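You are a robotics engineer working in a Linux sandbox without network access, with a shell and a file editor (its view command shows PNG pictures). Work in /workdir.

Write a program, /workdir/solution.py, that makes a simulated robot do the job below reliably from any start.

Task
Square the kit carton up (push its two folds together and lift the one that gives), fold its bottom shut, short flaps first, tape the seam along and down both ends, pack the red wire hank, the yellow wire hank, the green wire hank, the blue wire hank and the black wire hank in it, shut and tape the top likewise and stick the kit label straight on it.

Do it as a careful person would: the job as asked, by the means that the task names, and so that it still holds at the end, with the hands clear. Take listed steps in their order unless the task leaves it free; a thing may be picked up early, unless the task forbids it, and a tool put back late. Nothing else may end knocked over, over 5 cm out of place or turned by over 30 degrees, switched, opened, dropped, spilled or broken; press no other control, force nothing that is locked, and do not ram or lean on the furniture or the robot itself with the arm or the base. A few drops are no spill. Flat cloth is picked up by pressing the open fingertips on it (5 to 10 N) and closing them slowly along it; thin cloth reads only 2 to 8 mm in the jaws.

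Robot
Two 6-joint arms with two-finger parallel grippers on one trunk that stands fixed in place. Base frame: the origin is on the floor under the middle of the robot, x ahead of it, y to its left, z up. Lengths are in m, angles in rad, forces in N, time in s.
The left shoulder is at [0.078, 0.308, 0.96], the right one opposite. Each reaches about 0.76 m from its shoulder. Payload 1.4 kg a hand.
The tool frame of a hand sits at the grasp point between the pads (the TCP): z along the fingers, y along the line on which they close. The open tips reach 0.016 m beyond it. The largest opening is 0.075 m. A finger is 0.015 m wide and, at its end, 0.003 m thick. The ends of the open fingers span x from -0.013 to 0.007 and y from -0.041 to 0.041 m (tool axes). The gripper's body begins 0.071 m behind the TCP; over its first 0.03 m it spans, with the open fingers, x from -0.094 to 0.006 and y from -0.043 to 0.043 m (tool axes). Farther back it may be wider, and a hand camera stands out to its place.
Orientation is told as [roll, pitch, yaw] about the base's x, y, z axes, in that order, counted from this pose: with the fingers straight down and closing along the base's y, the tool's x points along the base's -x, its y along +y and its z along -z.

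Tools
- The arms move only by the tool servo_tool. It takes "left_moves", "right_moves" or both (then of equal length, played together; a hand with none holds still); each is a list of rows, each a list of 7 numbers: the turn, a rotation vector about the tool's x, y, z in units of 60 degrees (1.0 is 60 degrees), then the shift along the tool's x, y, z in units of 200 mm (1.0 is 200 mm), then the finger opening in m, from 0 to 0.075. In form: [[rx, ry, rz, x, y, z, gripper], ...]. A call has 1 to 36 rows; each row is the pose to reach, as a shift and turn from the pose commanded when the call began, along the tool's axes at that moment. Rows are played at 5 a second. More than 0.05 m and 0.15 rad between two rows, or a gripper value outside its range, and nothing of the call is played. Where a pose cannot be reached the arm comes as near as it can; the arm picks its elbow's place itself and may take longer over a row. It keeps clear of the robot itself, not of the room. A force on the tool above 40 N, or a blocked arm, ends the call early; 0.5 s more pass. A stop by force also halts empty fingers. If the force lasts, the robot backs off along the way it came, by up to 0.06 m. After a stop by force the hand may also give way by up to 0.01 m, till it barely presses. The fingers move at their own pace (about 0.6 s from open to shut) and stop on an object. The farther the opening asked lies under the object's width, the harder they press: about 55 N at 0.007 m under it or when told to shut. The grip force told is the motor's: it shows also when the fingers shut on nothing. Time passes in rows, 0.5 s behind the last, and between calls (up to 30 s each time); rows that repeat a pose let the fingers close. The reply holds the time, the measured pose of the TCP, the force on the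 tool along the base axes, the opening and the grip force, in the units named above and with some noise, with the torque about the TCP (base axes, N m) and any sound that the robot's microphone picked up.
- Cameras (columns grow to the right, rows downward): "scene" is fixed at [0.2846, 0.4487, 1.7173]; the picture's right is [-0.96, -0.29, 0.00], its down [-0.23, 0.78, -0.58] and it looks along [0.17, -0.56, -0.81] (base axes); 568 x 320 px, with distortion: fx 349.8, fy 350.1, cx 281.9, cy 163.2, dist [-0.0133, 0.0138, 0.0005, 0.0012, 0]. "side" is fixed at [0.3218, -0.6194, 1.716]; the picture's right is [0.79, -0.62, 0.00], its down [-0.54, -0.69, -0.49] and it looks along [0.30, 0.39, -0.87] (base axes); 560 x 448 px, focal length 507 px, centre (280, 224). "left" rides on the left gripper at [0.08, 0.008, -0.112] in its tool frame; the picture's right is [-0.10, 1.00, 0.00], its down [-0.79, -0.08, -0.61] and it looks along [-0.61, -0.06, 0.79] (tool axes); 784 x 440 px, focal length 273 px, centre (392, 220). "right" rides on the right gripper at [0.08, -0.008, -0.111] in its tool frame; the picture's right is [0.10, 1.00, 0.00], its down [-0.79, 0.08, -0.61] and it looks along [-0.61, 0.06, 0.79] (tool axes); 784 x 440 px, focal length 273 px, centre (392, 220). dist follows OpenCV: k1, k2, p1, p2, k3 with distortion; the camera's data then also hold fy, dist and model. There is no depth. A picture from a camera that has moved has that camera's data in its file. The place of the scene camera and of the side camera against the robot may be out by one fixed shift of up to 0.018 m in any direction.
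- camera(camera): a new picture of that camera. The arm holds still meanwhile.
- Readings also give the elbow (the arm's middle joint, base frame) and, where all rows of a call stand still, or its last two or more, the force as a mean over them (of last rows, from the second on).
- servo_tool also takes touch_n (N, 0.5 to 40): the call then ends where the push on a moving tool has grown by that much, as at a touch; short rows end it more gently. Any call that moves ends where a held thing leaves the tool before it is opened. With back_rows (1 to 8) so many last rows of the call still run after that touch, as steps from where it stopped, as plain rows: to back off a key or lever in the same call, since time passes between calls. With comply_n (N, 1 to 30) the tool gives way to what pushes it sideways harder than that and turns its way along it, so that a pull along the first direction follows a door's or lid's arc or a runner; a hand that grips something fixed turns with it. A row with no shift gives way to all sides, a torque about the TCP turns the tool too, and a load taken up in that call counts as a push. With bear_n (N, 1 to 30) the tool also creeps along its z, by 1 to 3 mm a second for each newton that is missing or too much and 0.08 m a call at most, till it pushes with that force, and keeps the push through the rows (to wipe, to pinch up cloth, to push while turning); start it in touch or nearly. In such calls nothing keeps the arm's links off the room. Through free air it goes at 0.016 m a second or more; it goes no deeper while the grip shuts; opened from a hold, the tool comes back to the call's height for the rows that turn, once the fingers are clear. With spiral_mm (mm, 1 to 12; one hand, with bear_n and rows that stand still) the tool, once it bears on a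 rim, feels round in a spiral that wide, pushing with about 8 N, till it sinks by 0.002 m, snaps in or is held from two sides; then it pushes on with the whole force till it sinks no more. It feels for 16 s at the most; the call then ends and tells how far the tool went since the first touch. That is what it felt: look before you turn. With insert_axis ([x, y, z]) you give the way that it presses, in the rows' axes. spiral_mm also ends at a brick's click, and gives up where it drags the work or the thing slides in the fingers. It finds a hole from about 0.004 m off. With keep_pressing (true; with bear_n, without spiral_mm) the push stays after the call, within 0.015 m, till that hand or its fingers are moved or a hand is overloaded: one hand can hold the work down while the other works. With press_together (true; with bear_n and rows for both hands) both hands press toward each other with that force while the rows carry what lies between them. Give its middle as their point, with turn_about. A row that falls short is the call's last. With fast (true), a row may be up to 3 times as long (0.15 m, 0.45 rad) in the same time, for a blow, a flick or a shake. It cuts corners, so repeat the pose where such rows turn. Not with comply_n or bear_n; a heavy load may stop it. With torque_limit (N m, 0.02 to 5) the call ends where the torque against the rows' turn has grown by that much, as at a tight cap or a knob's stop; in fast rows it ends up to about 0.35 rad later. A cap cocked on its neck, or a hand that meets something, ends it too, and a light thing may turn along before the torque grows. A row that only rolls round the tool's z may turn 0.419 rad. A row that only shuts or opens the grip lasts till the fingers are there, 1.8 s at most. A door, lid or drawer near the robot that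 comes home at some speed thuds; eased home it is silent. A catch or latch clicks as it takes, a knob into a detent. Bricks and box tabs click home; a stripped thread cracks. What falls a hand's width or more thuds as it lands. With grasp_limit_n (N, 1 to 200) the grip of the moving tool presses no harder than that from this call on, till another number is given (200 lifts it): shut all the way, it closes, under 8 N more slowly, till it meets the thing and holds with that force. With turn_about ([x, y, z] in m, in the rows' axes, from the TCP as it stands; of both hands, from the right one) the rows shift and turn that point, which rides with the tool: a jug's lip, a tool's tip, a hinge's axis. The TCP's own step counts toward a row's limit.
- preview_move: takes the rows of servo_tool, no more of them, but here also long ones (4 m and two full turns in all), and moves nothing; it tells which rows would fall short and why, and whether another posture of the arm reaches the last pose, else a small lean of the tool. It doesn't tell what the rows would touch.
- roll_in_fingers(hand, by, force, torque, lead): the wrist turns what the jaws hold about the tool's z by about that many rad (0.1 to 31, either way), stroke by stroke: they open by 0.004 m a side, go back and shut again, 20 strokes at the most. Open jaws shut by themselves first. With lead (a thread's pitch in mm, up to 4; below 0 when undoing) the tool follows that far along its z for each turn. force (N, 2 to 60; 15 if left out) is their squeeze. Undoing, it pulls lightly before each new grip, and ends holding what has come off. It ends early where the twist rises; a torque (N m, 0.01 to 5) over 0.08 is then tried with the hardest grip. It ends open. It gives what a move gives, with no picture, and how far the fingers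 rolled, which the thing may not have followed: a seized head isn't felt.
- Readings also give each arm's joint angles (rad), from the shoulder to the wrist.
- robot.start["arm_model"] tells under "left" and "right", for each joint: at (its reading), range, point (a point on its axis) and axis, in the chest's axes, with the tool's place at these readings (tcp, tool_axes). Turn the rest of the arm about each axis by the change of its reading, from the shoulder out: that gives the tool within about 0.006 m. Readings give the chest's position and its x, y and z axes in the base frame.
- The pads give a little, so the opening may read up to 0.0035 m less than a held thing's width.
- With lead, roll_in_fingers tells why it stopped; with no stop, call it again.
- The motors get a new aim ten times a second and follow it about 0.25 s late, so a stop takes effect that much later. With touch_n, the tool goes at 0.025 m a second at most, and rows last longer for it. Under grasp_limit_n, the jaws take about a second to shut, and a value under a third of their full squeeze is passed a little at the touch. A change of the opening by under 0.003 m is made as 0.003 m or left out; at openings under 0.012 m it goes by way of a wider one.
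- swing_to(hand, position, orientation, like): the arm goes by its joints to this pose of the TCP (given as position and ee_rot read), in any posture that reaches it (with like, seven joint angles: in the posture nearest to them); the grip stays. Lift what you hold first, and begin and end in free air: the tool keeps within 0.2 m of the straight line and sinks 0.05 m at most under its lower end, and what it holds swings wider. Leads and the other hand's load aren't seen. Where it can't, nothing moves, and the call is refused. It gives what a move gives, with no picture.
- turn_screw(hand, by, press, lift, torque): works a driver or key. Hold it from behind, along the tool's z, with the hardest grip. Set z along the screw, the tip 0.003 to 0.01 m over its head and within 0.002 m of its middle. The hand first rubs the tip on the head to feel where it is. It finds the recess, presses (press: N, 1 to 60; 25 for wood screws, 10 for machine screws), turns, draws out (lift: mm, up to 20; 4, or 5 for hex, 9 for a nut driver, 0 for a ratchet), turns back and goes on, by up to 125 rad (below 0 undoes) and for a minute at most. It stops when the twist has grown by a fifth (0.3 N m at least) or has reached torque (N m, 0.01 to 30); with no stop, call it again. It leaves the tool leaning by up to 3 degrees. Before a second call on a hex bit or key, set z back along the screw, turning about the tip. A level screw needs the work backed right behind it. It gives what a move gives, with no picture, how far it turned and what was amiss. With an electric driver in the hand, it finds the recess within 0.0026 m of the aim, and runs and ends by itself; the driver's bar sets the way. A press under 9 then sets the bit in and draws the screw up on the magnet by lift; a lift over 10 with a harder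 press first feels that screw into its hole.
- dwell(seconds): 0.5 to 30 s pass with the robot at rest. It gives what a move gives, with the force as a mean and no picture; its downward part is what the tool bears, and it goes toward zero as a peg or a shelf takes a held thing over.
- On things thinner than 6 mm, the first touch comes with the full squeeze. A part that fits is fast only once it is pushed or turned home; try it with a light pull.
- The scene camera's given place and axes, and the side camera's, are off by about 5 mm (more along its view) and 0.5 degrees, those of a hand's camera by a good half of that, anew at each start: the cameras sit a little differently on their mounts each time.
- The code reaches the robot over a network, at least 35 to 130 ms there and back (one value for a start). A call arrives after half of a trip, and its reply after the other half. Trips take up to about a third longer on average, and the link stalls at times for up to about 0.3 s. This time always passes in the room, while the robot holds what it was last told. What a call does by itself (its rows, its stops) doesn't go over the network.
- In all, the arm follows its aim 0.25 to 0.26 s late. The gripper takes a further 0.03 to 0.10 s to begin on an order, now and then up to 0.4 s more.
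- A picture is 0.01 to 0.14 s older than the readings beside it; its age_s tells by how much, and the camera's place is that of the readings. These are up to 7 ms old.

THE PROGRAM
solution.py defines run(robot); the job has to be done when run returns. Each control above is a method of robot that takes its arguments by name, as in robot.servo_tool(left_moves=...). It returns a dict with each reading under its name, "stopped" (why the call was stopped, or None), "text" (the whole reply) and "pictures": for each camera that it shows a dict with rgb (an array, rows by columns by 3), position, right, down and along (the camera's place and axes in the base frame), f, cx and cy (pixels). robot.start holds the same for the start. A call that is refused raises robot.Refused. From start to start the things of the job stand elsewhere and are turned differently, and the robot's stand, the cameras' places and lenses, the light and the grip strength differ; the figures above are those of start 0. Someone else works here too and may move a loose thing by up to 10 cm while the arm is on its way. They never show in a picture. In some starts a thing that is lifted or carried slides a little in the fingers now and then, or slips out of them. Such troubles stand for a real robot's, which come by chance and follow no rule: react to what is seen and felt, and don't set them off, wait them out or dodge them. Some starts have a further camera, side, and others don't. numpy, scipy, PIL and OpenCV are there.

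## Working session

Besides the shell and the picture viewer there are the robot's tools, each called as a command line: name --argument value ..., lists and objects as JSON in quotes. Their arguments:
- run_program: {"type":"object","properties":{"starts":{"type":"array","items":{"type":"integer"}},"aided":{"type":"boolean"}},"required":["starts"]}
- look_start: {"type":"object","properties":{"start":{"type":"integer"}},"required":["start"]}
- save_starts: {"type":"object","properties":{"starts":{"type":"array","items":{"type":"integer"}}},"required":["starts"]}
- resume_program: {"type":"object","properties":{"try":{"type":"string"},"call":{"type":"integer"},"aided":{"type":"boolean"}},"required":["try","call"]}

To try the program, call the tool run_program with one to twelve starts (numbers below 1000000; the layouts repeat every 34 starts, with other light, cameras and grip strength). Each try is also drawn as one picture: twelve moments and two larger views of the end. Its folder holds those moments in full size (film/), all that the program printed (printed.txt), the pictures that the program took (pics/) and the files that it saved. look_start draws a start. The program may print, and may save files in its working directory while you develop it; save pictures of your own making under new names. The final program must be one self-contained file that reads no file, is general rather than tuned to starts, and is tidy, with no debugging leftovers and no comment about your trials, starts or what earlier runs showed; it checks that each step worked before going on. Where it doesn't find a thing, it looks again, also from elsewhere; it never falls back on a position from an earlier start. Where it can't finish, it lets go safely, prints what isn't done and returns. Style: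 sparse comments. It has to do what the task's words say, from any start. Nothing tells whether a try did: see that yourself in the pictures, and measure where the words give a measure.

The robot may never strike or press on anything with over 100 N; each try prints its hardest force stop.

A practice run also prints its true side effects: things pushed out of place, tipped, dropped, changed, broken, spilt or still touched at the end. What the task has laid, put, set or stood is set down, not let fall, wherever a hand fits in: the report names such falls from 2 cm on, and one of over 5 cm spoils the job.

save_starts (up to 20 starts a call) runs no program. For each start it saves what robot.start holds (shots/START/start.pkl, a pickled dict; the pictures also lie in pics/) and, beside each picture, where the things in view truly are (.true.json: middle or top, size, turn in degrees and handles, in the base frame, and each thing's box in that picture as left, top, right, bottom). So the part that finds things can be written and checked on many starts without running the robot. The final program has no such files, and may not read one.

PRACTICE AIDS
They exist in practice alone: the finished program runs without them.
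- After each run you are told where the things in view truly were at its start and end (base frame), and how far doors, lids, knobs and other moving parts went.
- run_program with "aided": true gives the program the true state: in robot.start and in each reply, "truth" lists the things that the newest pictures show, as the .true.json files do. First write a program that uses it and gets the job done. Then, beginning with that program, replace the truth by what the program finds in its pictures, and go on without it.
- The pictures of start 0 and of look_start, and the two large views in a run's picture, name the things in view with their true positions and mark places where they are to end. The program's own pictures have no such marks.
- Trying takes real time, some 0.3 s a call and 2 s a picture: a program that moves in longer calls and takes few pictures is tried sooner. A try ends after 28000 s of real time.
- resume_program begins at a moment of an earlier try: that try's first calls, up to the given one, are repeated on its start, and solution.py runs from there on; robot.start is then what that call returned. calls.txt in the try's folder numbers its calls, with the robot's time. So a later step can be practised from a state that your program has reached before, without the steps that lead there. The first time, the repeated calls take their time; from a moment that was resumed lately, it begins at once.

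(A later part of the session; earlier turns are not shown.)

```bash
cd /workdir; cat src/motion.py; cat dev/harness.py
```

```text
from kin import *

DRY_FRICTION = vec(0.006, -0.004, 0.019, 0.020, 0.0175, 0.017)
LOAD_FRICTION = vec(0, 0.08, 0, 0.09, 0.07, 0)
BIAS = vec(0, -0.001, -0.004, 0, 0, 0)
STIFFNESS = vec(80, 80, 80, 10, 10, 10)
OPEN, LONGEST_LEAD = 0.075, 0.062


class Hand:
    """One arm: its goal (p, R, g), the joint command that makes up for friction and load, and the readings."""

    def __init__(self, side, reply):
        self.side, self.sign = side, SIDES[side]
        self.told, self.arm = Arm(side), Arm(side)
        self.g, self.weight = OPEN, None
        self.read(reply)
        self.resync()
        self.exact = True

    def read(self, reply):
        s = self.side
        self.q = self.told.ik(vec(*reply[s + '_position']), from_rpy(reply[s + '_ee_rot']))[0]
        self.pos, self.rot = self.arm.tcp(self.q)
        self.force = vec(*reply.get(s + '_mean force', reply[s + '_wrist_force']))
        self.opening = reply[s + '_opening']

    def resync(self, command=None):
        """After a stop, the robot's command is the pose at which it stopped."""
        self.p, self.R = self.pos, self.rot
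        self.goal, self.command = self.q, self.q if command is None else command
        self.slack, self.push = np.zeros((2, 6))
        self.exact = False

    def calibrate(self, errors):
        self.arm = Arm(self.side, errors)
        self.p, self.R = self.arm.tcp(self.goal)
        self.pos, self.rot = self.arm.tcp(self.q)

    def friction(self, q):
        """How far each joint stays behind its command."""
        return DRY_FRICTION + LOAD_FRICTION * np.abs(levers(q)) * (1.2 if self.weight else 1)

    def sag(self, q, push=np.zeros(6)):
        """Joint offsets that carry what the hand holds and give a push at the TCP."""
        if self.weight:
            newtons, centre = self.weight
            push = push + np.r_[newtons * Z, cross(self.arm.tcp(q)[1] @ centre, newtons * Z)]
        return self.arm.jacobian(q).T @ push / STIFFNESS + BIAS

    def firmly(self, direction):
        """The hardest push that way at which the arm does not count as blocked."""
        J = self.arm.jacobian(self.goal)[:3]
        return direction * LONGEST_LEAD / norm(J @ (J.T @ direction / STIFFNESS))


def blend(a, b, t):
    return a[0] + (b[0] - a[0]) * t, a[1] @ exp_rot(log_rot(a[1].T @ b[1]) * t), b[2], a[3] + (b[3] - a[3]) * t


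def steps_between(a, b, step, swing):
    return max(norm(b[0] - a[0]) / step, norm(log_rot(a[1].T @ b[1])) / swing)


class Rig:
    def __init__(self, robot):
        self.robot = robot
        self.left, self.right = self.hands = Hand('left', robot.start), Hand('right', robot.start)
        self.heard = ''

    def call(self, name, **args):
        reply = getattr(self.robot, name)(**args)
        if 'left_position' in reply:
            self.left.read(reply)
            self.right.read(reply)
        self.heard += str(reply.get('heard', ''))
        return reply

    def play(self, plans, **options):
        """plans: {hand: [(joint command, opening), ...]}. True if all of it was played."""
        rows = {h: [] for h in plans}
        last = {h: h.command for h in plans}
        for i in range(len(next(iter(plans.values())))):
            aim = {h: np.clip(plan[i][0], Q_LOW + 0.01, Q_HIGH - 0.01) for h, plan in plans.items()}
            n = int(max(steps_between(h.told.tcp(last[h]), h.told.tcp(aim[h]), 0.046, 0.14) for h in plans)) + 1
            for h in plans:
                rows[h] += [(last[h] + (aim[h] - last[h]) * (k + 1) / n, plans[h][i][1]) for k in range(n)]
            last = aim
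        total = len(next(iter(rows.values())))
        size = int(np.ceil(total / np.ceil(total / 36)))
        for first in range(0, total, size):
            moves = {}
            for h in plans:
                p0, R0 = h.told.tcp(h.command)
                poses = [(*h.told.tcp(q), g) for q, g in rows[h][first:first + size]]
                moves[h.side + '_moves'] = [np.r_[log_rot(R0.T @ R) * 3 / np.pi, R0.T @ (p - p0) * 5, g].tolist()
                                            for p, R, g in poses]
            idle = {h: h.q for h in self.hands if h not in plans}
            reply = self.call('servo_tool', **moves, **options)
            for h in plans:
                h.command, h.g = rows[h][first:first + size][-1]
            if reply['stopped']:
                for h in self.hands:
                    h.resync(idle.get(h))
                return False
            if 'out of reach' in reply['text']:
                for h in plans:
                    h.resync()
                    self.swing(h, h.pos, h.rot)
                return False
        return True

    def move(self, paths, step=0.03, swing=0.12, hold=1, **options):
        """paths: {hand: [(p, R, g[, push]), ...]}, played together; None keeps a value."""
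        poses = {h: [(h.p, h.R, h.g, h.push)] for h in paths}
        for i in range(max(map(len, paths.values()))):
            legs = {}
            for h, path in paths.items():
                a = poses[h][-1]
                b = path[i] if i < len(path) else a
                push = np.r_[b[3], np.zeros(6)][:6] if len(b) > 3 and b[3] is not None else np.zeros(6)
                legs[h] = a, (*(old if new is None else new for old, new in zip(a[:3], b)), push)
            n = max(1, int(np.ceil(max(steps_between(a, b, step, swing) for a, b in legs.values()) - 1e-6)))
            for h, (a, b) in legs.items():
                poses[h] += [blend(a, b, (k + 1) / n) for k in range(n)]
        poses = {h: [(p, h.arm.eased(p, R), *rest) for p, R, *rest in v[1:]] for h, v in poses.items()}
        solved = {h: [h.arm.ik(*pose[:2]) for pose in v] for h, v in poses.items()}
        for h, v in solved.items():
            worst = int(np.argmin([margin for q, margin in v]))
            if v[worst][1] < -0.03:
                raise Failed(f'the {h.side} hand cannot reach {poses[h][worst][0].round(3)} {v[worst][0].round(2)}')
        plans = {h: [] for h in paths}
        for h, v in solved.items():
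            for (q, margin), (p, R, g, push) in zip(v, poses[h]):
                friction = h.friction(q)
                h.slack = np.clip(h.slack + 6 * (q - h.goal), -friction, friction)
                h.goal, h.p, h.R, h.push = q, p, R, push
                plans[h].append((q + h.slack + h.sag(q, push), g))
            plans[h] += plans[h][-1:] * hold
        return self.play(plans, **options)

    def travel(self, paths, **options):
        """Like move, but by the joints from waypoint to waypoint, which keeps them within their ranges."""
        dense = {h: [] for h in paths}
        last = {h: (h.p, h.R) for h in paths}
        for i in range(max(map(len, paths.values()))):
            legs = {}
            for h, path in paths.items():
                p, R, g = path[min(i, len(path) - 1)][:3]
                p, R = last[h][0] if p is None else p, last[h][1] if R is None else R
                legs[h] = h.arm.ik(*last[h])[0], h.arm.ik(p, h.arm.eased(p, R))[0], g
                last[h] = h.arm.tcp(legs[h][1])
            n = int(max(max(steps_between(h.arm.tcp(a), last[h], 0.034, 0.11), np.abs(b - a).max() / 0.2)
                        for h, (a, b, g) in legs.items())) + 1
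            for h, (a, b, g) in legs.items():
                dense[h] += [(*h.arm.tcp(a + (b - a) * (k + 1) / n), g) for k in range(n)]
        done = self.move(dense, step=0.045, swing=0.14, **options)
        for h in paths:
            if not h.exact:
                self.swing(h, h.p, h.R)
        return done

    def go(self, hand, p=None, R=None, g=None, push=None, **options):
        return self.move({hand: [(p, R, g, push)]}, **options)

    def settle(self, *hands, tol=0.003, tries=2):
        """In free air, correct the command till the readings meet the goal."""
        for h in hands:
            if not h.exact:
                self.swing(h, h.p, h.R)
        for _ in range(tries):
            plans = {}
            for h in hands:
                if steps_between((h.pos, h.rot), (h.p, h.R), tol, 8 * tol) > 1:
                    miss, friction = h.goal - h.q, 0.9 * h.friction(h.goal)
                    lag = h.command - h.q - h.sag(h.goal)
                    h.slack = np.where(miss > 0.003, np.maximum(lag, friction),
                                       np.where(miss < -0.003, np.minimum(lag, -friction), h.slack))
                    plans[h] = [(h.goal + h.slack + h.sag(h.goal), h.g)] * 2
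            if not plans:
                return
            self.play(plans)

    def swing(self, hand, p, R):
        q = hand.arm.ik(p, R)[0]
        position, axes = hand.told.tcp(q)
        try:
            reply = self.call('swing_to', hand=hand.side, position=position.tolist(), orientation=to_rpy(axes).tolist())
        except self.robot.Refused:
            return
        hand.resync()
        if not reply['stopped']:
            hand.p, hand.R, hand.goal, hand.command, hand.exact = p, R, q, q, True
"""Development only: logging, checkpoints."""
import sys; sys.path[:0]=['/workdir/src','/workdir/dev']
import pickle,time,os,glob,json,re,traceback
from job import *
del run
import see,motion,job as jobmod
np.set_printoptions(precision=3,suppress=True,linewidth=200)
STD={'stopped','text','time_s','chest position','chest axes','truth','pictures','taken'}
def short(n): return ''.join(w[0] for w in n.replace('kit carton ','').replace('back','Kack').split()).upper()
def truth_line(tr):
    out=[];ang=[]
    for t in tr or []:
        if t['name']=='kit carton': out.append(f"C{t['centre']} yaw{t.get('yaw')} tilt{t.get('tilt')}")
        elif 'now' in t: ang.append(f"{short(t['name'])}={t['now']:.0f}") if abs(t['now'])>=0.5 and short(t['name']) not in('KW',) else 0
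    return ' '.join(out+sorted(ang))
def tidy(o): return re.sub(r'(?<=\S) +(?=[\d\]-])',' ',o).replace('[ ','[')
def where(up=0):
    fs=[f for f in traceback.extract_stack() if f.filename.endswith(('job.py','solution.py')) and not (up and f.name in('fly','over','confirm','roll','through','land','hold_down'))]
    return f'{fs[-1].name}:{fs[-1].lineno}' if fs else ''
class LogRig(Rig):
    def __init__(s,robot):
        super().__init__(robot); s.n=0; s.was={}; s.truth=robot.start.get('truth'); s.f=open('replies.pkl','wb'); s.seen=list(s.truth or [])
    def call(s,name,**k):
        s.n+=1
        try: r=super().call(name,**k)
        except s.robot.Refused as e:
            print(f'#{s.n} {name} REFUSED',e); raise
        pickle.dump((s.n,name,k,{a:b for a,b in r.items() if a!='pictures'},{h.side:dict(vars(h)) for h in s.hands}),s.f); s.f.flush()
        if r.get('truth'):
            s.truth=r['truth']; s.seen=[t for t in s.seen if t['name'] not in [u['name'] for u in s.truth]]+s.truth
        if name=='camera':
            p=r['pictures'][k['camera']]
            cv2.imwrite(f"c{s.n:03d}_{k['camera']}.jpg",p['rgb'][:,:,::-1],[1,97])
            pickle.dump({a:b for a,b in p.items() if a!='rgb'},open(f"c{s.n:03d}_{k['camera']}.pkl",'wb'))
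            o=f"#{s.n} cam {k['camera']}"
        else: o=f"#{s.n} t{r.get('time_s')} {where()} "+('' if name=='servo_tool' else name)
        for H in s.hands:
            h=H.side
            if (h+'_moves' in k or k.get('hand')==h or name=='dwell') and h+'_position' in r:
                o+=f" {h[0].upper()}{H.pos} F{H.force.round()} o{H.opening} e{((H.pos-H.p)*1000).round().astype(int)}{np.degrees(log_rot(H.rot@H.R.T)).round().astype(int)}"
        ex={a:b for a,b in r.items() if a not in STD and not a.startswith(('left_','right_')) and 'joints allow' not in a and a!='stops so far'}
        if r.get('stopped'): o+=f" STOP {r['stopped']}"
        if ex: o+=f" {ex}"
        tl=truth_line(r.get('truth'))
        cur=dict(re.findall(r'([A-Z]+)=(-?\d+)',tl)); head=re.match(r'C\[.*?tilt\S+',tl); cur['C']=head[0] if head else s.was.get('C','')
        num=lambda t:vec(*map(float,re.findall(r'-?\d+\.?\d*',t)))
        new={k:v for k,v in cur.items() if v and (k not in s.was or np.abs((num(v)-num(s.was[k]))*((1e3,1e3,1e3,1,1) if k=='C' else 1)).max()>1.5)}
        if new: o+='  | '+' '.join(v if k=='C' else f'{k}={v}' for k,v in new.items()); s.was.update(new)
        print(tidy(o),flush=True); return r
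def T(rig,name): return [t for t in rig.truth or [] if name in t['name']]
class Keep(pickle.Pickler):
    def persistent_id(s,o): return 'rig' if isinstance(o,Rig) else 'eyes' if isinstance(o,Eyes) else o.side if isinstance(o,Hand) else None
def save(job):
    rig=job.rig
    Keep(open(f'ck{rig.n}.pkl','wb')).dump((rig.n,rig.heard,[vars(h) for h in rig.hands],{k:v for k,v in vars(job.eyes).items() if k!='views'},vars(job))); print('CHECKPOINT',rig.n)
def restore(job,ck):
    rig=job.rig
    class Take(pickle.Unpickler):
        def persistent_load(s,k): return {'rig':rig,'eyes':job.eyes,'left':rig.left,'right':rig.right}[k]
    rig.n,rig.heard,hands,eyes,own=Take(open(sorted(glob.glob(f'/workdir/runs/{ck[0]}*/ck{ck[1]}.pkl'))[0],'rb')).load()
    for h,d in zip(rig.hands,hands): vars(h).update(d)
    vars(job.eyes).update(eyes); vars(job).update(own)
    if 'back' in eyes and 'board' not in eyes: job.eyes.board=[block(vec(eyes['back']+.15,-.17,0),TABLE+.1,X,(.15,.25))]
def _print(*a,**k): builtins.print(*[round(float(x),3) if isinstance(x,float) else x for x in a],**k)
import builtins; see.print=jobmod.print=_print
def play(robot,steps,ck=None,make=LogRig):
    if make is LogRig: sys.stdout=open('log.txt','w',buffering=1)
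    job=Job(make(robot))
    if robot.start.get('truth') and not hasattr(Job,'tape0'):
        Job.tape0=Job.tape_far_half
        def tape(s,*a): snap(s,'scene'); return s.tape0(*a)
        Job.tape_far_half=tape
    if ck: restore(job,ck)
    for st in steps:
        name,*args=st if isinstance(st,tuple) else (st,); print('==',getattr(name,'__name__',name),*args)
        try: (name(job,*args) if callable(name) else getattr(job,name)(*args))
        except Exception as e:
            print(traceback.format_exc()[-900:]); print('FAILED',repr(e),file=sys.__stdout__); break
        save(job)
    return job
def report(job):
    E=job.eyes; th=job.rig.seen; o=''
    HK=[vec(*t['centre']) for t in th if 'hank' in t['name']]
    if HK: o+='hk '+' '.join(f"{c[:3]}{min(((p-h)[:2]*1000 for h in HK),key=norm).round().astype(int)}" for c,p in E.hanks.items())
    for t in th:
        a=rad(t.get('yaw',0)); u=az(a)
        if t['name']=='kit carton' and E.carton.rest=='lying': m,p=E.carton,vec(*t['centre'])+.0715*u
        elif 'gun' in t['name']: m,p=E.gun,vec(*t['centre'])+.0345*u+.008*cross(Z,u)
        elif t['name']=='kit label': m,p,a=E.label,vec(*t['centre']),a+np.pi/2
        else: continue
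        o+=f" {type(m).__name__}{(((m.state[:3]-p)@turn(Z,a))[:2]*1000).round().astype(int)}{np.degrees(wrap(m.state[2]-a)):.1f}"
    print(tidy(o))
def snap(job,*cams):
    for c in cams or ('left','right','scene'): job.rig.call('camera',camera=c)
def watch(job,where_,*cams):
    """take pictures after every move made in the named functions"""
    rig=job.rig; old=rig.play
    def play_(plans,**k):
        ok=old(plans,**k)
        if where().split(':')[0] in where_: snap(job,*cams)
        return ok
    rig.play=play_
def ends(job):
    """look at both end walls"""
    rig,L,R=job.rig,job.left,job.right; c,s,w=job.lid()
    rig.travel({R:[(c-.17*s-.04*w+.12*Z,facing(s,10),OPEN),(c-.17*s-.03*w-.01*Z,facing(s,10),OPEN)],
                L:[(L.p+.05*Z,None,None),(c+.15*s+.1*w+.05*Z,tool_axes(leaning(L.arm.outward(c+.15*s+.1*w),30),x=unit(w+.7*s)),OPEN)]})
    snap(job,'right','left')
    rig.travel({R:[(c-.17*s-.04*w+.12*Z,None,None)],L:[(L.p+.08*Z,None,None)]})
ALL=['survey',report,'plan','clear_hanks','square_up','stand_up','fold_short','fold_long','seal','tip_over','set_upright','pack','fold_short','fold_long','seal','stick_label','finish']
def rest(name,second=False):
    i=[k for k,n in enumerate(ALL) if n==name][-1 if second else 0]; return ALL[i:]
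def one_pass(job):
    job.take_gun(); print('HEARD',job.tape_far_half(6)); job.tape_near_half(); job.put_gun_back(); print('SHOWS',job.tape_shows())
```

```bash
cd /workdir; cat src/see.py
```

```text
from copy import deepcopy as copy
from motion import *

LONG, WIDE, HIGH, FLAP, BOARD = 0.2, 0.14, 0.091, 0.071, 0.0036
HANK_Z, LABEL_Z = TABLE + 0.011, TABLE + 0.075
COLOURS = 'red', 'yellow', 'green', 'blue', 'black'
BACKLASH = 0.002
HAND_SPREAD = np.r_[[0.0025] * 3, [0.005] * 3, rad([0.45, 0.5, 0.5, 3, 3, 3]), [0.003] * 3]
FIXED_SPREAD = np.repeat([0.009, 0.008], 3)
CELL = 0.005
GRID = np.stack(np.meshgrid(np.arange(0.1, 0.9, CELL), np.arange(-0.8, 0.45, CELL), [0], indexing='ij'), -1)[:, :, 0]
PATCH = np.stack(np.meshgrid(*[np.linspace(-0.055, 0.055, 111)] * 2, [0]), -1)[:, :, 0]
CORNERS = np.array([(a, b, c) for a in (-1, 1) for b in (-1, 1) for c in (-1, 1)])


def disc(r):
    return cv2.getStructuringElement(cv2.MORPH_ELLIPSE, (2 * r + 1, 2 * r + 1))


def morph(mask, how, r):
    return cv2.morphologyEx(mask.astype('u1'), how, disc(r)) > 0


def blur(a, sigma):
    return cv2.GaussianBlur(a.astype('f4'), (0, 0), sigma)


def fit(misses, x, scale, rounds=2):
    """Least squares that gives little weight to misses over scale; x counts in spreads from the guess."""
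    for _ in range(rounds):
        r, step = misses(x), 0 * x
        J = np.column_stack([misses(x + 0.001 * e) - r for e in np.eye(len(x))]) * 1000
        for _ in range(6):
            weighed = J.T / (1 + ((r + J @ step) / scale) ** 2)
            step = -np.linalg.solve(weighed @ J + np.eye(len(x)), weighed @ r + x)
        x = x + step
    return x, np.abs(misses(x))


def mount(side):
    """Place and axes of a hand's camera in its tool frame."""
    s = SIDES[side]
    return vec(0.0803, 0.0078 * s, -0.1113), tool_axes(vec(-0.6093, -0.0597 * s, 0.7906), x=vec(-0.0995 * s, 0.995, 0))


class View:
    """One picture: where its camera stood, and its pixels sorted by colour against the bare table's."""

    def __init__(self, name, picture, tint=None, lag=0):
        self.name = name
        self.told = vec(*picture['position']), np.array([picture[k] for k in ('right', 'down', 'along')], float).T
        self.at, self.axes = self.told
        if name in SIDES:
            place, axes = mount(name)
            R = self.axes @ axes.T
            self.q = Arm(name).ik(self.at - R @ place, R)[0] - lag
        self.f = vec(picture['f'], picture.get('fy', picture['f']))
        self.centre = vec(picture['cx'], picture['cy']) - 0.5
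        self.dist = vec(*picture.get('dist', np.zeros(5)))
        self.size = vec(*picture['rgb'].shape[1::-1])
        rgb = blur(picture['rgb'], 0.8)
        logs = np.log(rgb + 4)
        pixels = np.dstack([logs[..., 0] - logs[..., 1], logs[..., 2] - logs[..., 1], rgb[..., 1]])
        self.tint = self.table_tint(pixels) if tint is None else tint
        r, b, v = pixels[..., 0] - self.tint[0], pixels[..., 1] - self.tint[1], pixels[..., 2] / self.tint[2]
        self.bright, self.redness = v, r
        self.close = self.at[2] < TABLE + 0.25
        self.masks = m = {
            'red': (r > 0.45) & (b > -0.75 * r), 'yellow': (b < -0.55) & (r < -0.46 * b),
            'green': (r < -0.35) & (b < 0.1), 'blue': (b > 0.35) & (r < -0.15),
            'black': (v < (0.15 if self.close else 0.36)) & (np.hypot(r, b - 0.1) < 0.3),
            'tape': (b < -0.6) & (r > -0.3 * b) & (r < -b),
            'bare': (np.hypot(r, b) < 0.09) & (v > 0.4),
            'white': (np.hypot(r, b - 0.14) < 0.08) & (v > 0.7),
            'slate': (np.hypot(r + 0.14, b - 0.3) < 0.12) & (v > 0.2) & (v < 0.7)}
        m['card'] = (r > 0.1) & (r < 0.42) & (b < -0.1) & (b > -0.65) & (v > 0.1) | m['tape']

    def table_tint(self, pixels):
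        uv = self.project(GRID[48:112, 60:230].reshape(-1, 3) + TABLE * Z)
        found = self.sample(pixels, uv[self.inside(uv)])
        found = found[found[:, 2] > 0.7 * np.percentile(found[:, 2], 90)]
        tint = found[np.argmax([(np.abs(found - c)[:, :2].max(1) < 0.03).sum() for c in found[::40]]) * 40]
        for _ in range(3):
            tint = np.median(found[np.abs(found - tint)[:, :2].max(1) < 0.06], 0)
        return tint

    def place(self, fix):
        """fix: the camera's shift and turn on its mount, then its arm's errors."""
        if self.name in SIDES:
            p, R = Arm(self.name, fix[6:]).tcp(self.q)
            place, axes = mount(self.name)
            self.at, self.axes = p + R @ (place + fix[:3]), R @ exp_rot(fix[3:6]) @ axes
        else:
            self.at, self.axes = self.told[0] + fix[:3], exp_rot(fix[3:6]) @ self.told[1]
        return self

    def depth(self, points):
        return (points - self.at) @ self.axes[:, 2]

    def project(self, points):
        d = (points - self.at) @ self.axes
        xy = d[..., :2] / np.maximum(d[..., 2:], 0.005)
        if self.dist.any():
            k1, k2, p1, p2, k3 = self.dist
            x, y = xy[..., :1], xy[..., 1:]
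            r = np.minimum(x * x + y * y, 2)
            xy = xy * (1 + k1 * r + k2 * r * r + k3 * r ** 3 + 2 * p1 * y + 2 * p2 * x) + r * (p2, p1)
        return xy * self.f + self.centre

    def on_level(self, uv, z):
        xy = (uv - self.centre) / self.f
        if self.dist.any():
            xy = cv2.undistortPoints(xy.reshape(1, 1, 2), np.eye(3), self.dist).ravel()
        ray = self.axes @ np.r_[xy, 1]
        return self.at + ray * (z - self.at[2]) / min(ray[2], -1e-3)

    def inside(self, uv, margin=1):
        return ((uv >= margin) & (uv <= self.size - 1 - margin)).all(-1)

    def sample(self, image, uv):
        i = np.clip(np.round(uv), 0, self.size - 1).astype(int)
        return image[i[..., 1], i[..., 0]]

    def shows(self, mask, points):
        uv = self.project(points)
        return self.sample(self.masks[mask], uv) & self.inside(uv)

    def plain(self):
        """The cells of the table that look bare and even."""
        cells = GRID + TABLE * Z
        shade = self.sample(self.bright, self.project(cells))
        return morph(self.shows('bare', cells), cv2.MORPH_ERODE, 3) & (cv2.erode(shade, disc(3)) > 0.86 * cv2.dilate(shade, disc(3)))

    def hanks(self, colour, z=HANK_Z):
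        """Pixel and place of each coil of that colour that lies free and in full view."""
        labels, stats, middles = cv2.connectedComponentsWithStats(morph(self.masks[colour], cv2.MORPH_CLOSE, 1).astype('u1'))[1:]
        found = []
        for i in np.flatnonzero(stats[1:, 4] > 30) + 1:
            p = self.on_level(middles[i], z)
            ray = p - self.at
            if not (0.1 < p[0] < 0.9 and -0.8 < p[1] < 0.6 and -ray[2] > 0.4 * norm(ray)
                    and 0.025 < stats[i, 2:4].max() * self.depth(p) / self.f[0] < 0.16):
                continue
            uv = self.project(p + PATCH)
            body = morph(self.sample(labels, uv) == i, cv2.MORPH_OPEN, 1)
            body = morph(morph(body, cv2.MORPH_CLOSE, 4), cv2.MORPH_OPEN, 3).astype('u1')
            if body.sum() < 400:
                continue
            body = cv2.fillConvexPoly(body, cv2.convexHull(cv2.findNonZero(body)), 1) > 0
            if not 1100 < body.sum() < 5000:
                continue
            ring = uv[morph(body, cv2.MORPH_DILATE, 9) & ~morph(body, cv2.MORPH_DILATE, 4)]
            lit = (self.sample(self.bright, ring) > (0.12 if self.close else 0.28)) & self.inside(ring)
            if lit.mean() > 0.8 if self.close else lit.mean() > 0.93 and self.sample(self.masks['bare'], ring).mean() > 0.5:
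                p = p + PATCH[body].mean(0)
                found.append((self.project(p), p))
        return found

    def wire_end(self, colour, p):
        """The loose end that sticks out of the coil at p, if it shows, as a block."""
        own, reach = self.shows(colour, p + 0.005 * Z + PATCH), np.linalg.norm(PATCH, axis=-1)
        thin = PATCH[own & ~morph(morph(own, cv2.MORPH_OPEN, 3), cv2.MORPH_DILATE, 3) & (reach > 0.034) & (reach < 0.052)]
        if len(thin) < 6:
            return []
        out = unit(thin[agreed(thin, 0.008)].mean(0))
        return [block(p + 0.042 * out, TABLE + 0.02, out, (0.012, 0), -0.008)]


def brick(middle, half, axes=np.eye(3)):
    return middle + (CORNERS * half) @ axes


def block(centre, top, along=X, half=(0, 0), radius=0.0):
    """What stands on the table, roughly: a box with rounded corners."""
    return vec(*centre[:2]), top, along[:2], vec(*half), radius


def clearance(points, blocks):
    """Each point's distance from the nearest block (below 0: within)."""
    def distance(d):
        return np.linalg.norm(np.maximum(d, 0), axis=-1) + np.minimum(d.max(-1), 0)
    least = np.ones(points.shape[:-1])
    for centre, top, along, half, radius in blocks:
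        side = distance(np.abs((points[..., :2] - centre) @ np.array([along, (-along[1], along[0])]).T) - half) - radius
        least = np.minimum(least, distance(np.stack([side, points[..., 2] - top], -1)))
    return least


TRUNK = [block(vec(-0.135, 0), 0.86, X, (0.3, 1))] + [block(vec(0.06, 0.3 * side), 1.02, radius=0.056) for side in (1, -1)]


class Model:
    """Convex parts of one colour. state: x, y, heading, then what else of its shape is fitted."""
    colour, spread, least, most = 'card', (), 25, 0.25

    def __init__(self, *state):
        self.state = vec(*state)

    def parts(self, state):
        return [part @ turn(Z, -state[2]) + at_height(state, TABLE) for part in self.shape(state[3:])]

    @property
    def origin(self):
        return at_height(self.state, TABLE)

    @property
    def axes(self):
        return turn(Z, self.state[2])

    def along(self, toward=X):
        """Its long axis, the way round that points toward that direction."""
        return self.axes[:, 0] * (1 if self.axes[:, 0] @ toward >= 0 else -1)

    def gap(self, other):
        """About how far its parts lie from the other's."""
        return norm(self.origin - other.origin) + 0.12 * abs(wrap(self.state[2] - other.state[2], np.pi))

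    def masks(self, view):
        own = view.masks[self.colour]
        return own, ~own & (view.bright > 0.3)

    def outline(self, view, reach):
        """Points on the outline (as pairs of corners and a share), their normals, and that edge in the picture."""
        parts = self.parts(self.state)
        corners = np.vstack(parts)
        uv, first, hulls, marks = view.project(corners), 0, [], []
        for part in parts:
            a = first + cv2.convexHull(uv[first:first + len(part)].astype('f4'), returnPoints=False).ravel()
            b = np.roll(a, -1)
            first += len(part)
            if view.depth(part).min() > 0.02:
                length = np.hypot(*(uv[b] - uv[a]).T) + 1e-9
                normals = (uv[b] - uv[a])[:, ::-1] * (1, -1) / length[:, None]
                hulls.append((normals, (normals * uv[a]).sum(1)))
                for i, j, n, count in zip(a, b, normals, np.minimum(np.round(length / 7), 14).astype(int)):
                    marks += [(i, j, (k + 0.5) / count, *n) for k in range(count)]
        marks = np.array(marks).reshape(-1, 5)
        uv, normals = view.project(between(corners, marks)), marks[:, 3:]
        seen = view.inside(uv, 3)
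        for sides, offsets in hulls:
            seen &= ((uv + 0.3 * normals) @ sides.T > offsets).any(1)
        marks, uv = marks[seen], uv[seen]
        steps = np.arange(-reach - 2, reach + 3.6, 0.5)
        line = uv[:, None] + steps[:, None] * marks[:, None, 3:]
        own, behind = (view.sample(mask, line) & view.inside(line) for mask in self.masks(view))
        edge = own[:, :-11] & own[:, 2:-9] & own[:, 4:-7] & ~own[:, 5:-6] & behind[:, 9:-2] & behind[:, 11:]
        nearest = np.where(edge, np.abs(steps[4:-7]), 1e3).argmin(1)
        found = line[np.arange(len(line)), nearest + 4] + 0.25 * marks[:, 3:]
        return marks[edge.any(1)], found[edge.any(1)]

    def cover(self, views):
        """A function of the state: its own colour less the background within the outline, in shares of all seen."""
        maps = []
        for view in views:
            own, behind = self.masks(view)
            maps.append(cv2.resize(own.astype('f4') - behind, None, fx=0.5, fy=0.5, interpolation=cv2.INTER_AREA))
        sizes = None

        def score(state):
            nonlocal sizes
            parts, sums = self.parts(state), []
            for view, values in zip(views, maps):
                canvas = np.zeros(values.shape, 'u1')
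                for part in parts:
                    uv = np.clip(view.project(part) * 4 - 2, -3e4, 3e4).astype('i4')
                    cv2.fillConvexPoly(canvas, cv2.convexHull(uv), 1, cv2.LINE_8, 3)
                sums.append(cv2.mean(values, canvas)[0] * cv2.countNonZero(canvas))
            if sizes is None:
                sizes = vec(*[(v.f[0] / max(norm(self.origin - v.at), 0.3)) ** 2 / 4 for v in views])
            return float((sums / sizes).mean())
        return score

    def search(self, views, turns=(0,), step=0.03):
        """Slide and turn the model till it covers most of its colour."""
        score, results = self.cover(views), []
        moves = np.eye(3, len(self.state)) * vec(1, 1, 9)[:, None]

        def climb(state, sizes):
            best = score(state)
            for size in sizes:
                for _ in range(6):
                    value, k = max((score(state + size * m), k) for k, m in enumerate([*moves, *-moves]))
                    if value <= best:
                        break
                    best, state = value, state + size * [*moves, *-moves][k]
            return best, state
        for angle in turns:
            results.append(climb(self.state + angle * moves[2] / 9, (step, step / 2)))
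        self.score, self.state = climb(max(results, key=lambda r: r[0])[1], (step / 4, step / 8))
        return self

    def refine(self, views, reaches=(8, 4, 2)):
        """Fit the outline to the pictures' edges."""
        guess, spread = self.state, np.r_[0.03, 0.03, 0.2, self.spread]
        for reach in reaches:
            edges = [(view, *self.outline(view, reach)) for view in views]

            def misses(x):
                corners = np.vstack(self.parts(guess + x * spread))
                return np.concatenate([edge_misses(corners, *e) for e in edges]) / 2
            x, errors = fit(misses, (self.state - guess) / spread, 0.15 * reach + 0.2)
            self.state = guess + x * spread
        self.support = int((errors < 0.75).sum())
        return self

    def misfit(self, views):
        """The shares of background within the outline and of its own colour just outside."""
        within, around = np.ones(2), np.ones(2)
        for view in views:
            canvas = np.zeros(view.bright.shape, 'u1')
            for part in self.parts(self.state):
                cv2.fillConvexPoly(canvas, cv2.convexHull(np.clip(view.project(part).round(), -3e4, 3e4).astype('i4')), 1)
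            own, behind = self.masks(view)
            inner = morph(canvas, cv2.MORPH_ERODE, 2)
            ring = morph(canvas, cv2.MORPH_DILATE, 6) & ~morph(canvas, cv2.MORPH_DILATE, 2)
            within += behind[inner].sum(), own[inner].sum()
            around += own[ring].sum(), behind[ring].sum()
        return within[0] / within.sum(), around[0] / around.sum()


def between(corners, marks):
    a, b = corners[marks[:, 0].astype(int)], corners[marks[:, 1].astype(int)]
    return a + (b - a) * marks[:, 2:3]


def edge_misses(corners, view, marks, found):
    return ((view.project(between(corners, marks)) - found) * marks[:, 3:]).sum(1)


class Carton(Model):
    """Beyond its pose, the state holds the angle at the folds and those of the short and long flaps that point up."""
    RESTS = {'lying': np.eye(3), 'inverted': turn(X, -np.pi / 2), 'upright': turn(X, np.pi / 2), 'on end': turn(Y, np.pi / 2)}

    def __init__(self, rest, middle, angle, walls=90, short=0, long=0, sealed=False, give=(8, 8, 8)):
        super().__init__(*middle[:2], angle, *rad([walls, short, long, short, long]))
        self.rest, self.sealed, self.spread = rest, sealed, rad([*give, *give[1:]])

    def shape(self, angles):
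        walls = X * np.cos(angles[0]) + Z * np.sin(angles[0])
        inward = cross(Y, walls)
        lift = BOARD / 2 * np.cos(angles[0]) ** 2 * Z
        panels = [(-WIDE / 2 * walls - lift, X, Z), (-LONG / 2 * X + lift, walls, inward),
                  (WIDE / 2 * walls + lift, X, -Z), (LONG / 2 * X - lift, walls, -inward)]
        parts = []
        for k, (middle, along, inward) in enumerate(panels):
            width, hinge = (WIDE, HIGH / 2 - BOARD) if k % 2 else (LONG, HIGH / 2)
            parts.append(brick(middle, (width / 2, hinge, BOARD / 2), np.array([along, Y, inward])))
            for end in (-1, 1):
                angle = angles[(2, 1, 4, 3)[k]] if (end < 0) == (self.rest == 'inverted') else np.pi / 2 * self.sealed
                out = end * Y * np.cos(angle) + inward * np.sin(angle)
                parts.append(brick(middle + end * hinge * Y + FLAP / 2 * out, (width / 2 - 0.002, FLAP / 2, BOARD / 2),
                                   np.array([along, out, cross(along, out)])))
        parts = np.array(parts) @ self.RESTS[self.rest].T
        return parts - parts[..., 2].min() * Z

    def flap(self, side):
        """Where the state holds the flap that points up on that side."""
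        x, y = side @ self.axes[:, :2]
        return (6 if x > 0 else 4) if abs(x) > abs(y) else 5 if (y < 0) == (self.rest == 'inverted') else 7

    def bend(self, side):
        """How far that flap is bent in, if it is more than a little."""
        angle = self.state[self.flap(side)]
        return angle * (angle > rad(12))

    def blocks(self):
        corners = self.shape(self.state[3:]).reshape(-1, 3)
        return [block(self.origin, TABLE + corners[:, 2].max(), self.along(), np.abs(corners[:, :2]).max(0))]


class Gun(Model):
    """The tape gun on its side: the red core of its roll, at the origin, and its red handle."""
    colour, least, most = 'red', 15, 0.35

    def shape(self, _):
        core = np.array([0.037 * az(a) + 0.054 * Z for a in np.arange(20) * np.pi / 10])
        return core, brick(vec(-0.125, -0.025, 0.03), (0.063, 0.01, 0.015))

    def blocks(self):
        return [block(self.origin + self.axes @ middle, TABLE + 0.058, self.along(), half, radius) for middle, half, radius in
                ((0 * X, (0, 0), 0.056), (vec(-0.035, -0.025, 0), (0.155, 0.012), 0), (vec(0.09, -0.045, 0), (0.02, 0.02), 0.012))]


class Label(Model):
    colour, height, least, most = 'white', LABEL_Z, 10, 0.45

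    def shape(self, _):
        return [brick((self.height - TABLE) * Z, (0.045, 0.028, 0.0002))]

    def masks(self, view):
        own = morph(view.masks['white'], cv2.MORPH_CLOSE, 2)
        return own, ~own & (view.bright > 0.15)

    def blocks(self):
        return [block(self.origin + 0.038 * self.axes[:, 0], LABEL_Z, self.along(), (0.06, 0.06)),
                block(self.origin, LABEL_Z, self.along(), (0.045, 0.028))]


def votes(views, mask, z):
    """For each cell of the level z: how many views show that colour there."""
    return sum(view.shows(mask, GRID + z * Z).astype('f4') for view in views)


def peak(values):
    return GRID[np.unravel_index(np.argmax(values), values.shape)]


def near(p, radius):
    return np.linalg.norm((GRID - p)[..., :2], axis=-1) < radius


def agreed(points, radius):
    """Indices of the largest group of points that lie together."""
    gaps = np.array([[norm(a - b) for a in points] for b in points])
    return np.flatnonzero(gaps[np.argmax(np.exp(-(gaps / radius) ** 2).sum(1))] < 1.5 * radius)


class Eyes:
    def __init__(self, rig):
        self.rig = rig
        self.fixed = [name for name in rig.robot.start['pictures'] if name not in SIDES]
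        self.fix, self.tint, self.hanks, self.views = {}, {}, {}, {}
        self.carton = self.gun = self.label = None
        self.front, self.side, self.board = 0, 1, []

    def shoot(self, name):
        lag = BACKLASH * np.sign(getattr(self.rig, name).slack) if name in SIDES else 0
        return name, self.rig.call('camera', camera=name)['pictures'][name], lag

    def view(self, name, picture, lag):
        return View(name, picture, self.tint.get(name), lag).place(self.fix[name])

    def look(self, *names):
        self.views = {name: self.view(*self.shoot(name)) for name in names or self.fix}
        return list(self.views.values())

    def sight_hanks(self, views, radius):
        sightings = []
        for colour in COLOURS:
            found = [(view, colour, uv, p) for view in views for uv, p in view.hanks(colour)]
            if found:
                found = [found[i] for i in agreed([f[3] for f in found], radius)]
                weights = [(view.f[0] / norm(p - view.at)) ** 2 for view, _, _, p in found]
                self.hanks[colour] = np.average([f[3] for f in found], 0, weights)
                sightings += [f[:3] for f in found]
        return sightings

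    def adjust(self, views, sightings, models, reach):
        """Fit the cameras' mounts, the joints' offsets and the things' places to all views at once."""
        blocks = [(HAND_SPREAD if name in SIDES else FIXED_SPREAD, 0 * fix, fix) for name, fix in self.fix.items()]
        blocks += [(vec(0.1, 0.1, 0.002), at_height(p, HANK_Z), p) for p in self.hanks.values()]
        blocks += [(np.r_[0.1, 0.1, 1, m.spread], m.state.copy(), m.state) for m in models]
        fringe = np.full(len(self.fix), 0.5)
        blocks += [(0 * fringe + 0.4, fringe.copy(), fringe)]
        spread, prior, now = (np.concatenate(column) for column in zip(*blocks))
        edges = [[(view, *m.outline(view, reach)) for view in views] for m in models]
        placed = {}

        def misses(x):
            for (_, _, values), new in zip(blocks, np.split(prior + x * spread, np.cumsum([len(b[0]) for b in blocks]))):
                values[:] = new
            for view in views:
                if not np.array_equal(placed.get(view), self.fix[view.name]):
                    placed[view] = self.fix[view.name].copy()
                    view.place(placed[view])
            pixels = [view.project(self.hanks[colour]) - uv for view, colour, uv in sightings]
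            for m, seen in zip(models, edges):
                corners, inset = np.vstack(m.parts(m.state)), dict(zip(self.fix, fringe))
                pixels += [0.4 * (edge_misses(corners, *e) - inset[e[0].name]) for e in seen]
            return np.concatenate([np.zeros(1), *pixels]) / 0.6
        return float(np.percentile(fit(misses, (now - prior) / spread, 0.5 * reach + 0.5)[1], 85))

    def find_flat(self, views):
        start = peak(blur(votes(views, 'card', TABLE + 0.008) - votes(views, 'tape', TABLE + 0.008), 14))
        return Carton('lying', start, 0, walls=2, give=(0.5, 0.1, 0.1)).search(views, rad([0, 45, 90, 135]))

    def face_flat(self, views, flat):
        """Of the upper layer's two panels the short one lies at the low fold; a slot parts their flaps."""
        def slot(offset):
            spots = np.array([[(offset + a, side * b, 0.009) for side in (-1, 1) for b in np.linspace(0.052, 0.104, 9)]
                              for a in np.linspace(-0.012, 0.012, 25)]) @ flat.axes.T + flat.origin
            depths = []
            for view in views:
                uv = view.project(spots)
                values = view.sample(view.bright, uv)
                clear = view.sample(view.masks['card'], uv)[[0, -1]].all(0) & view.inside(uv).all(0)
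                if clear.sum() > 4:
                    profile = values[:, clear].mean(1)
                    depths.append(1 - profile.min() / np.median(profile))
            return np.mean(depths) if depths else 0
        if slot(0.03) > slot(-0.03):
            flat.state[2] += np.pi
        flat.state[2] = wrap(flat.state[2])

    def find_gun(self, views):
        start = peak(blur(votes(views, 'tape', TABLE + 0.045), 9))
        return Gun(*start[:2], 0).search(views, rad(np.arange(0, 360, 45)), 0.02).refine(views)

    def find_label(self, views):
        slate, white = votes(views, 'slate', LABEL_Z), votes(views, 'white', LABEL_Z)
        feeder = peak(blur(slate, 8))
        start = peak((blur(white, 4) - blur(white, 12)) * near(feeder, 0.11))
        label = Label(*start[:2], heading(feeder - start)).search(views, rad([0, -40, 40]), 0.012).refine(views)
        if label.axes[:, 0] @ (feeder - label.origin) < 0:
            label.state[2] += np.pi
        return label

    def fixtures(self):
        return self.gun.blocks() + self.label.blocks() + TRUNK + self.board

    def hank_blocks(self, but=None):
        return [block(p, TABLE + 0.026, radius=0.026) for colour, p in self.hanks.items() if colour != but]

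    def blocks(self, but):
        return self.hank_blocks(but) + self.carton.blocks() + self.fixtures()

    def map_table(self, views):
        """Its front and left edges, and the line behind the carton up to which it is free."""
        free = sum(view.plain().astype(int) for view in views) >= 4
        xs, ys = GRID[:, 0, 0], GRID[0, :, 1]
        self.front = np.percentile(xs[free[:, (ys > -0.4) & (ys < 0.2)].argmax(0)], 25) - 0.018
        self.side = np.percentile(ys[::-1][free[(xs > self.front + 0.03) & (xs < 0.6), ::-1].argmax(1)], 75) + 0.018
        self.board = []
        cells = GRID + TABLE * Z
        known = (clearance(cells, self.hank_blocks() + self.fixtures()) < 0.05) | (clearance(cells, self.carton.blocks()) < 0.02)
        taken = morph(~free & ~known, cv2.MORPH_OPEN, 2) & (GRID[..., 0] > self.front + 0.25)
        taken[-1] = True
        feet = np.c_[xs[taken.argmax(0)], ys + 0.17][np.abs(ys + 0.17) < 0.15]
        back, angle = max((np.percentile(feet @ (1, np.tan(a)), 10), a) for a in rad(np.arange(-20, 21, 4)))
        self.board = [block(vec(back + 0.012, -0.17, 0) + 0.15 * az(angle), TABLE + 0.1, az(angle), (0.15, 0.25))]

    def borne_out(self, model, views, most=None):
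        misfit = model.misfit(views)
        print(type(model).__name__, getattr(model, 'rest', ''), model.state[:2].round(3), np.degrees(model.state[2:]).round(), model.support, np.round(misfit, 2))
        return model.support > model.least and max(misfit) < (most or model.most)

    def see_carton(self, guess, turns=(0,), most=None):
        """Fit the carton as it is expected; True if the pictures bear that out."""
        views, self.carton = self.look(), guess
        found = copy(guess).search(views, turns).refine(views)
        if not self.borne_out(found, views, most):
            return False
        self.carton = found
        return True

    def find_carton(self, shapes):
        """Seek it all over the table, in each of these shapes."""
        views, found = self.look(), []
        for shape in map(copy, shapes):
            z = (TABLE + shape.blocks()[0][1]) / 2
            start = peak(blur(votes(views, 'card', z) - votes(views, 'tape', z), 14) * (clearance(GRID + TABLE * Z, self.board) > 0))
            shape.state = np.r_[start[:2], shape.state[2:]]
            found.append(shape.search(views, rad([0, 45, 90, 135, 180, 225, 270, 315])).refine(views))
        best = min(found, key=lambda shape: sum(shape.misfit(views)))
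        if not self.borne_out(best, views):
            return False
        self.carton = best
        return True

    def see_fixture(self, name, find):
        """Fit the gun or the label anew: near where it was, else anywhere."""
        every, found = self.look(), copy(getattr(self, name))
        sight = np.vstack(found.parts(found.state)).mean(0)
        views = [view for view in every if clearance(np.linspace(view.at, sight, 60), self.carton.blocks()).min() > 0] or every
        if not self.borne_out(found.search(views, step=0.015).refine(views), views):
            found = find(every)
            if not self.borne_out(found, views):
                return False
        setattr(self, name, found)
        return True

    def butt(self):
        """Where the gripped handle's end shows in the right hand's picture: its top row and middle column."""
        rows, columns = np.nonzero(morph(self.look('right')[0].masks['red'], cv2.MORPH_OPEN, 8))
        return vec(np.percentile(rows, 1), np.median(columns)) if len(rows) else np.zeros(2)

    def see_hank(self, colour, cameras):
        for name in cameras:
            found = [p for uv, p in self.look(name)[0].hanks(colour) if p[0] > self.front and p[1] < self.side]
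            if found:
                self.hanks[colour] = min(found, key=lambda p: norm(p - self.hanks.get(colour, p)))
                return True
        return False

    def survey(self, shots):
        """Calibrate cameras and arms on the things that lie about, and map the table. True if the views agree."""
        self.fix = {name: np.zeros(15 if name in SIDES else 6) for name in [*SIDES, *self.fixed]}
        self.tint, self.hanks = {}, {}
        tints = [(shot[0], self.view(*shot).tint) for shot in shots]
        self.tint = {name: np.median([t for n, t in tints if n == name], 0) for name in self.fix}
        views = [self.view(*shot) for shot in shots]
        self.adjust(views, self.sight_hanks(views, 0.05), [], 16)
        sightings = self.sight_hanks(views, 0.02)
        self.carton = self.find_flat(views)
        self.adjust(views, sightings, [self.carton], 12)
        self.face_flat(views, self.carton)
        self.adjust(views, sightings, [self.carton], 5)
        self.gun, self.label = self.find_gun(views), self.find_label(views)
        error = self.adjust(views, sightings, [self.carton, self.gun, self.label], 3)
        print('survey', error)
        if error > 1.3 or not all(self.borne_out(copy(m).refine(views, [2]), views, 0.55 * m.most) for m in (self.carton, self.gun, self.label)):
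            return False
        for hand in self.rig.hands:
            hand.calibrate(self.fix[hand.side][6:].copy())
        self.map_table(views)
        return True
```

```bash
cd /workdir/dev; cat t68.py; cat ed.py; cat rep.py; cat dry.py; cat dd.sh; ls ../shots | head -50 | tr '\n' ' '; nproc
```

```text
from vis import *
import harness,types,io,contextlib
run=sys.argv[1]; d=sorted(glob.glob(f'/workdir/runs/{run}*'))[0]; s=int(d.split('start')[-1])
st=pickle.load(open(f'/workdir/shots/{s%34}/start.pkl','rb')); job=harness.Job(Rig(types.SimpleNamespace(start=st))); E=job.eyes
rs={r[0]:r for r in replies(run)}; shots=[]
for f in sorted(glob.glob(d+'/c[0-9]*.jpg')):
    k=int(os.path.basename(f)[1:4]); c=f.split('_')[-1][:-4]
    if k<=18: shots.append((c,load(f),BACKLASH*np.sign(rs[k][4][c]['slack']) if c in SIDES else 0))
E.fixed=sorted({s[0] for s in shots}-set(SIDES)); print(E.survey(shots),E.tint)
ims=[]
for sh in shots:
    V=E.view(*sh); uv=V.project(E.label.origin+.075*Z)
    if not V.inside(uv,10): continue
    rgb=blur(sh[1]['rgb'],.8); lg=np.log(rgb+4); x,y=uv.astype(int)
    print(sh[0],np.round([V.redness[y,x],lg[y,x,2]-lg[y,x,1]-V.tint[1],V.bright[y,x]],2),rgb[y,x].round(),np.round(E.label.misfit([V]),2))
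    ims.append(overlay(V,sh[1]['rgb'],[E.label],200,2))
grid(ims,6)
class Ed:
    def __init__(s,p): s.p='/workdir/src/'+p; s.t=open(s.p).read()
    def __enter__(s): return s
    def __exit__(s,e,*a):
        if e is None: open(s.p,'w').write(s.t)
    def sub(s,a,b,n=1):
        assert s.t.count(a)>=1,a
        assert n==0 or s.t.count(a)==n,(s.t.count(a),a)
        s.t=s.t.replace(a,b)
    def span(s,a,b,new):
        i=s.t.index(a); j=s.t.index(b,i+1) if b else len(s.t); s.t=s.t[:i]+new+s.t[j:]
from harness import *
def replies(run):
    f=open(sorted(glob.glob(f'/workdir/runs/{run}*/replies.pkl'))[0],'rb')
    while True:
        try: yield pickle.load(f)
        except EOFError: return
if __name__=='__main__':
    last={}
    for n,name,k,r,h in replies(sys.argv[1]):
        for t in r.get('truth') or []:
            if any(a in t['name'] for a in sys.argv[2:]) and norm(vec(*t['centre'])-last.get(t['name'],0*X))>.004: print(n,t['name'],t['centre'],t.get('yaw'),t.get('tilt')); last[t['name']]=vec(*t['centre'])
"""Ideal robot and eyes: reach of all steps in each layout."""
from world import *
import io,contextlib
ALL=['plan','clear_hanks','square_up','stand_up','fold_short','fold_long','seal','tip_over','set_upright','pack','fold_short','fold_long','seal','stick_label','finish']
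def dry(s,steps=ALL):
    J=world(s); rig,E=J.rig,J.eyes; log=[]
    for h in rig.hands: h.p,h.R=J.home(h)[:2]; h.pos,h.rot=h.p,h.R
    def play(plans,**k):
        for h in plans:
            h.q=h.goal; h.pos,h.rot=h.p,h.R; g0=h.g; h.g=plans[h][-1][1]; w=where()
            if g0!=h.g: h.opening=h.g or (.05 if any(n in w for n in('hank','put_in')) else .0217 if 'gun' in w else 0)
            if h.side=='left' and 'squeeze' in w:
                c,u=E.carton.origin,E.carton.axes[:,0]; h.pos=h.pos-u*max(0,(tip_of(h)-c)@u+.172)
        return True
    old=rig.move
    def move(paths,**k):
        w=where(1)
        for h,path in paths.items():
            p,R=h.p,h.R
            for b in path if k.get('step')!=.045 else path[-1:]:
                p,R=p if b[0] is None else b[0],R if b[1] is None else b[1]; Re=h.arm.eased(p,R)
                g=h.g if b[2] is None else b[2]; fx=E.label.blocks()[:1]+E.fixtures()[-1:]+([] if 'gun' in w or h.weight else E.gun.blocks())
                log.append((w,h.side,h.arm.ik(p,Re)[1],np.degrees(norm(log_rot(R.T@Re))),p,room(p,Re,g,TRUNK),1 if 'label' in w else room(p,Re,g,fx)))
        return old(paths,**k)
    rig.play,rig.move,rig.settle,rig.call=play,move,lambda *a,**k:None,lambda *a,**k:{}
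    def see_carton(g,*a,**k): E.carton=copy(g); return True
    J.tape_shows=lambda:J.fly({J.right:(lambda c,s,w:(c-.17*s-.04*w+.1*Z,facing(s,10),OPEN))(*J.lid()),J.left:J.gaze(J.left,J.lid()[0]+.06*J.lid()[2])}) or True; oldr=J.roll; J.roll=lambda *a,**k:(oldr(*a,**k),'rip')[1]
    E.see_carton=see_carton; E.see_hank=lambda *a:True; E.see_fixture=lambda *a:True; E.butt=lambda:np.zeros(2); E.look=lambda *a:[]
    E.borne_out=lambda *a:True; E.views={s_:types.SimpleNamespace(wire_end=lambda *a:[]) for s_ in SIDES}; Label.search=Label.refine=lambda s,*a,**k:s
    def draw(hand,c,height,old=J.draw_in): old(hand,c,height); E.hanks[c]=E.hanks[c]-.08*hand.arm.outward(E.hanks[c])
    J.shows_in_box=lambda c:True; J.draw_in=draw; err=''
    with contextlib.redirect_stdout(io.StringIO()):
        for st in steps:
            try: getattr(J,st)()
            except Failed as e: err=f'{st} {e} '+traceback.format_exc().split('job.py", line ')[-1].split('\n')[0]; break
    return J,log,err
if __name__=='__main__':
    for s in map(int,sys.argv[1:]) if sys.argv[1:] else range(34):
        J,log,err=dry(s); bad={}
        near_={}
        for w,h,m,e,p,b,f in log:
            if b<.012: near_['B'+w+h[0]]=min(near_.get('B'+w+h[0],99),round(b*1000))
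            if f<.005: near_['F'+w+h[0]]=min(near_.get('F'+w+h[0],99),round(f*1000))
            if m<0 or e>16: k=w+h[0]; bad[k]=min(bad.get(k,(1,0)),(round(m*100),-round(e)))
        print(s,err,' '.join(f'{k}{v[0]}/{-v[1]}' for k,v in bad.items()),*[f'{k}={v}' for k,v in near_.items()])
cd /workdir/dev; (python dry.py $(seq 0 16) > ../out/d1.txt 2>&1 & python dry.py $(seq 17 33) > ../out/d2.txt 2>&1; wait); cat ../out/d1.txt ../out/d2.txt | cut -c1-300 | grep -v "^[0-9]* *$" | tail -40
0 1 10 11 12 13 14 15 16 17 18 19 2 20 21 22 23 24 25 26 27 28 29 3 30 31 32 33 4 5 6 7 8 9 2
```

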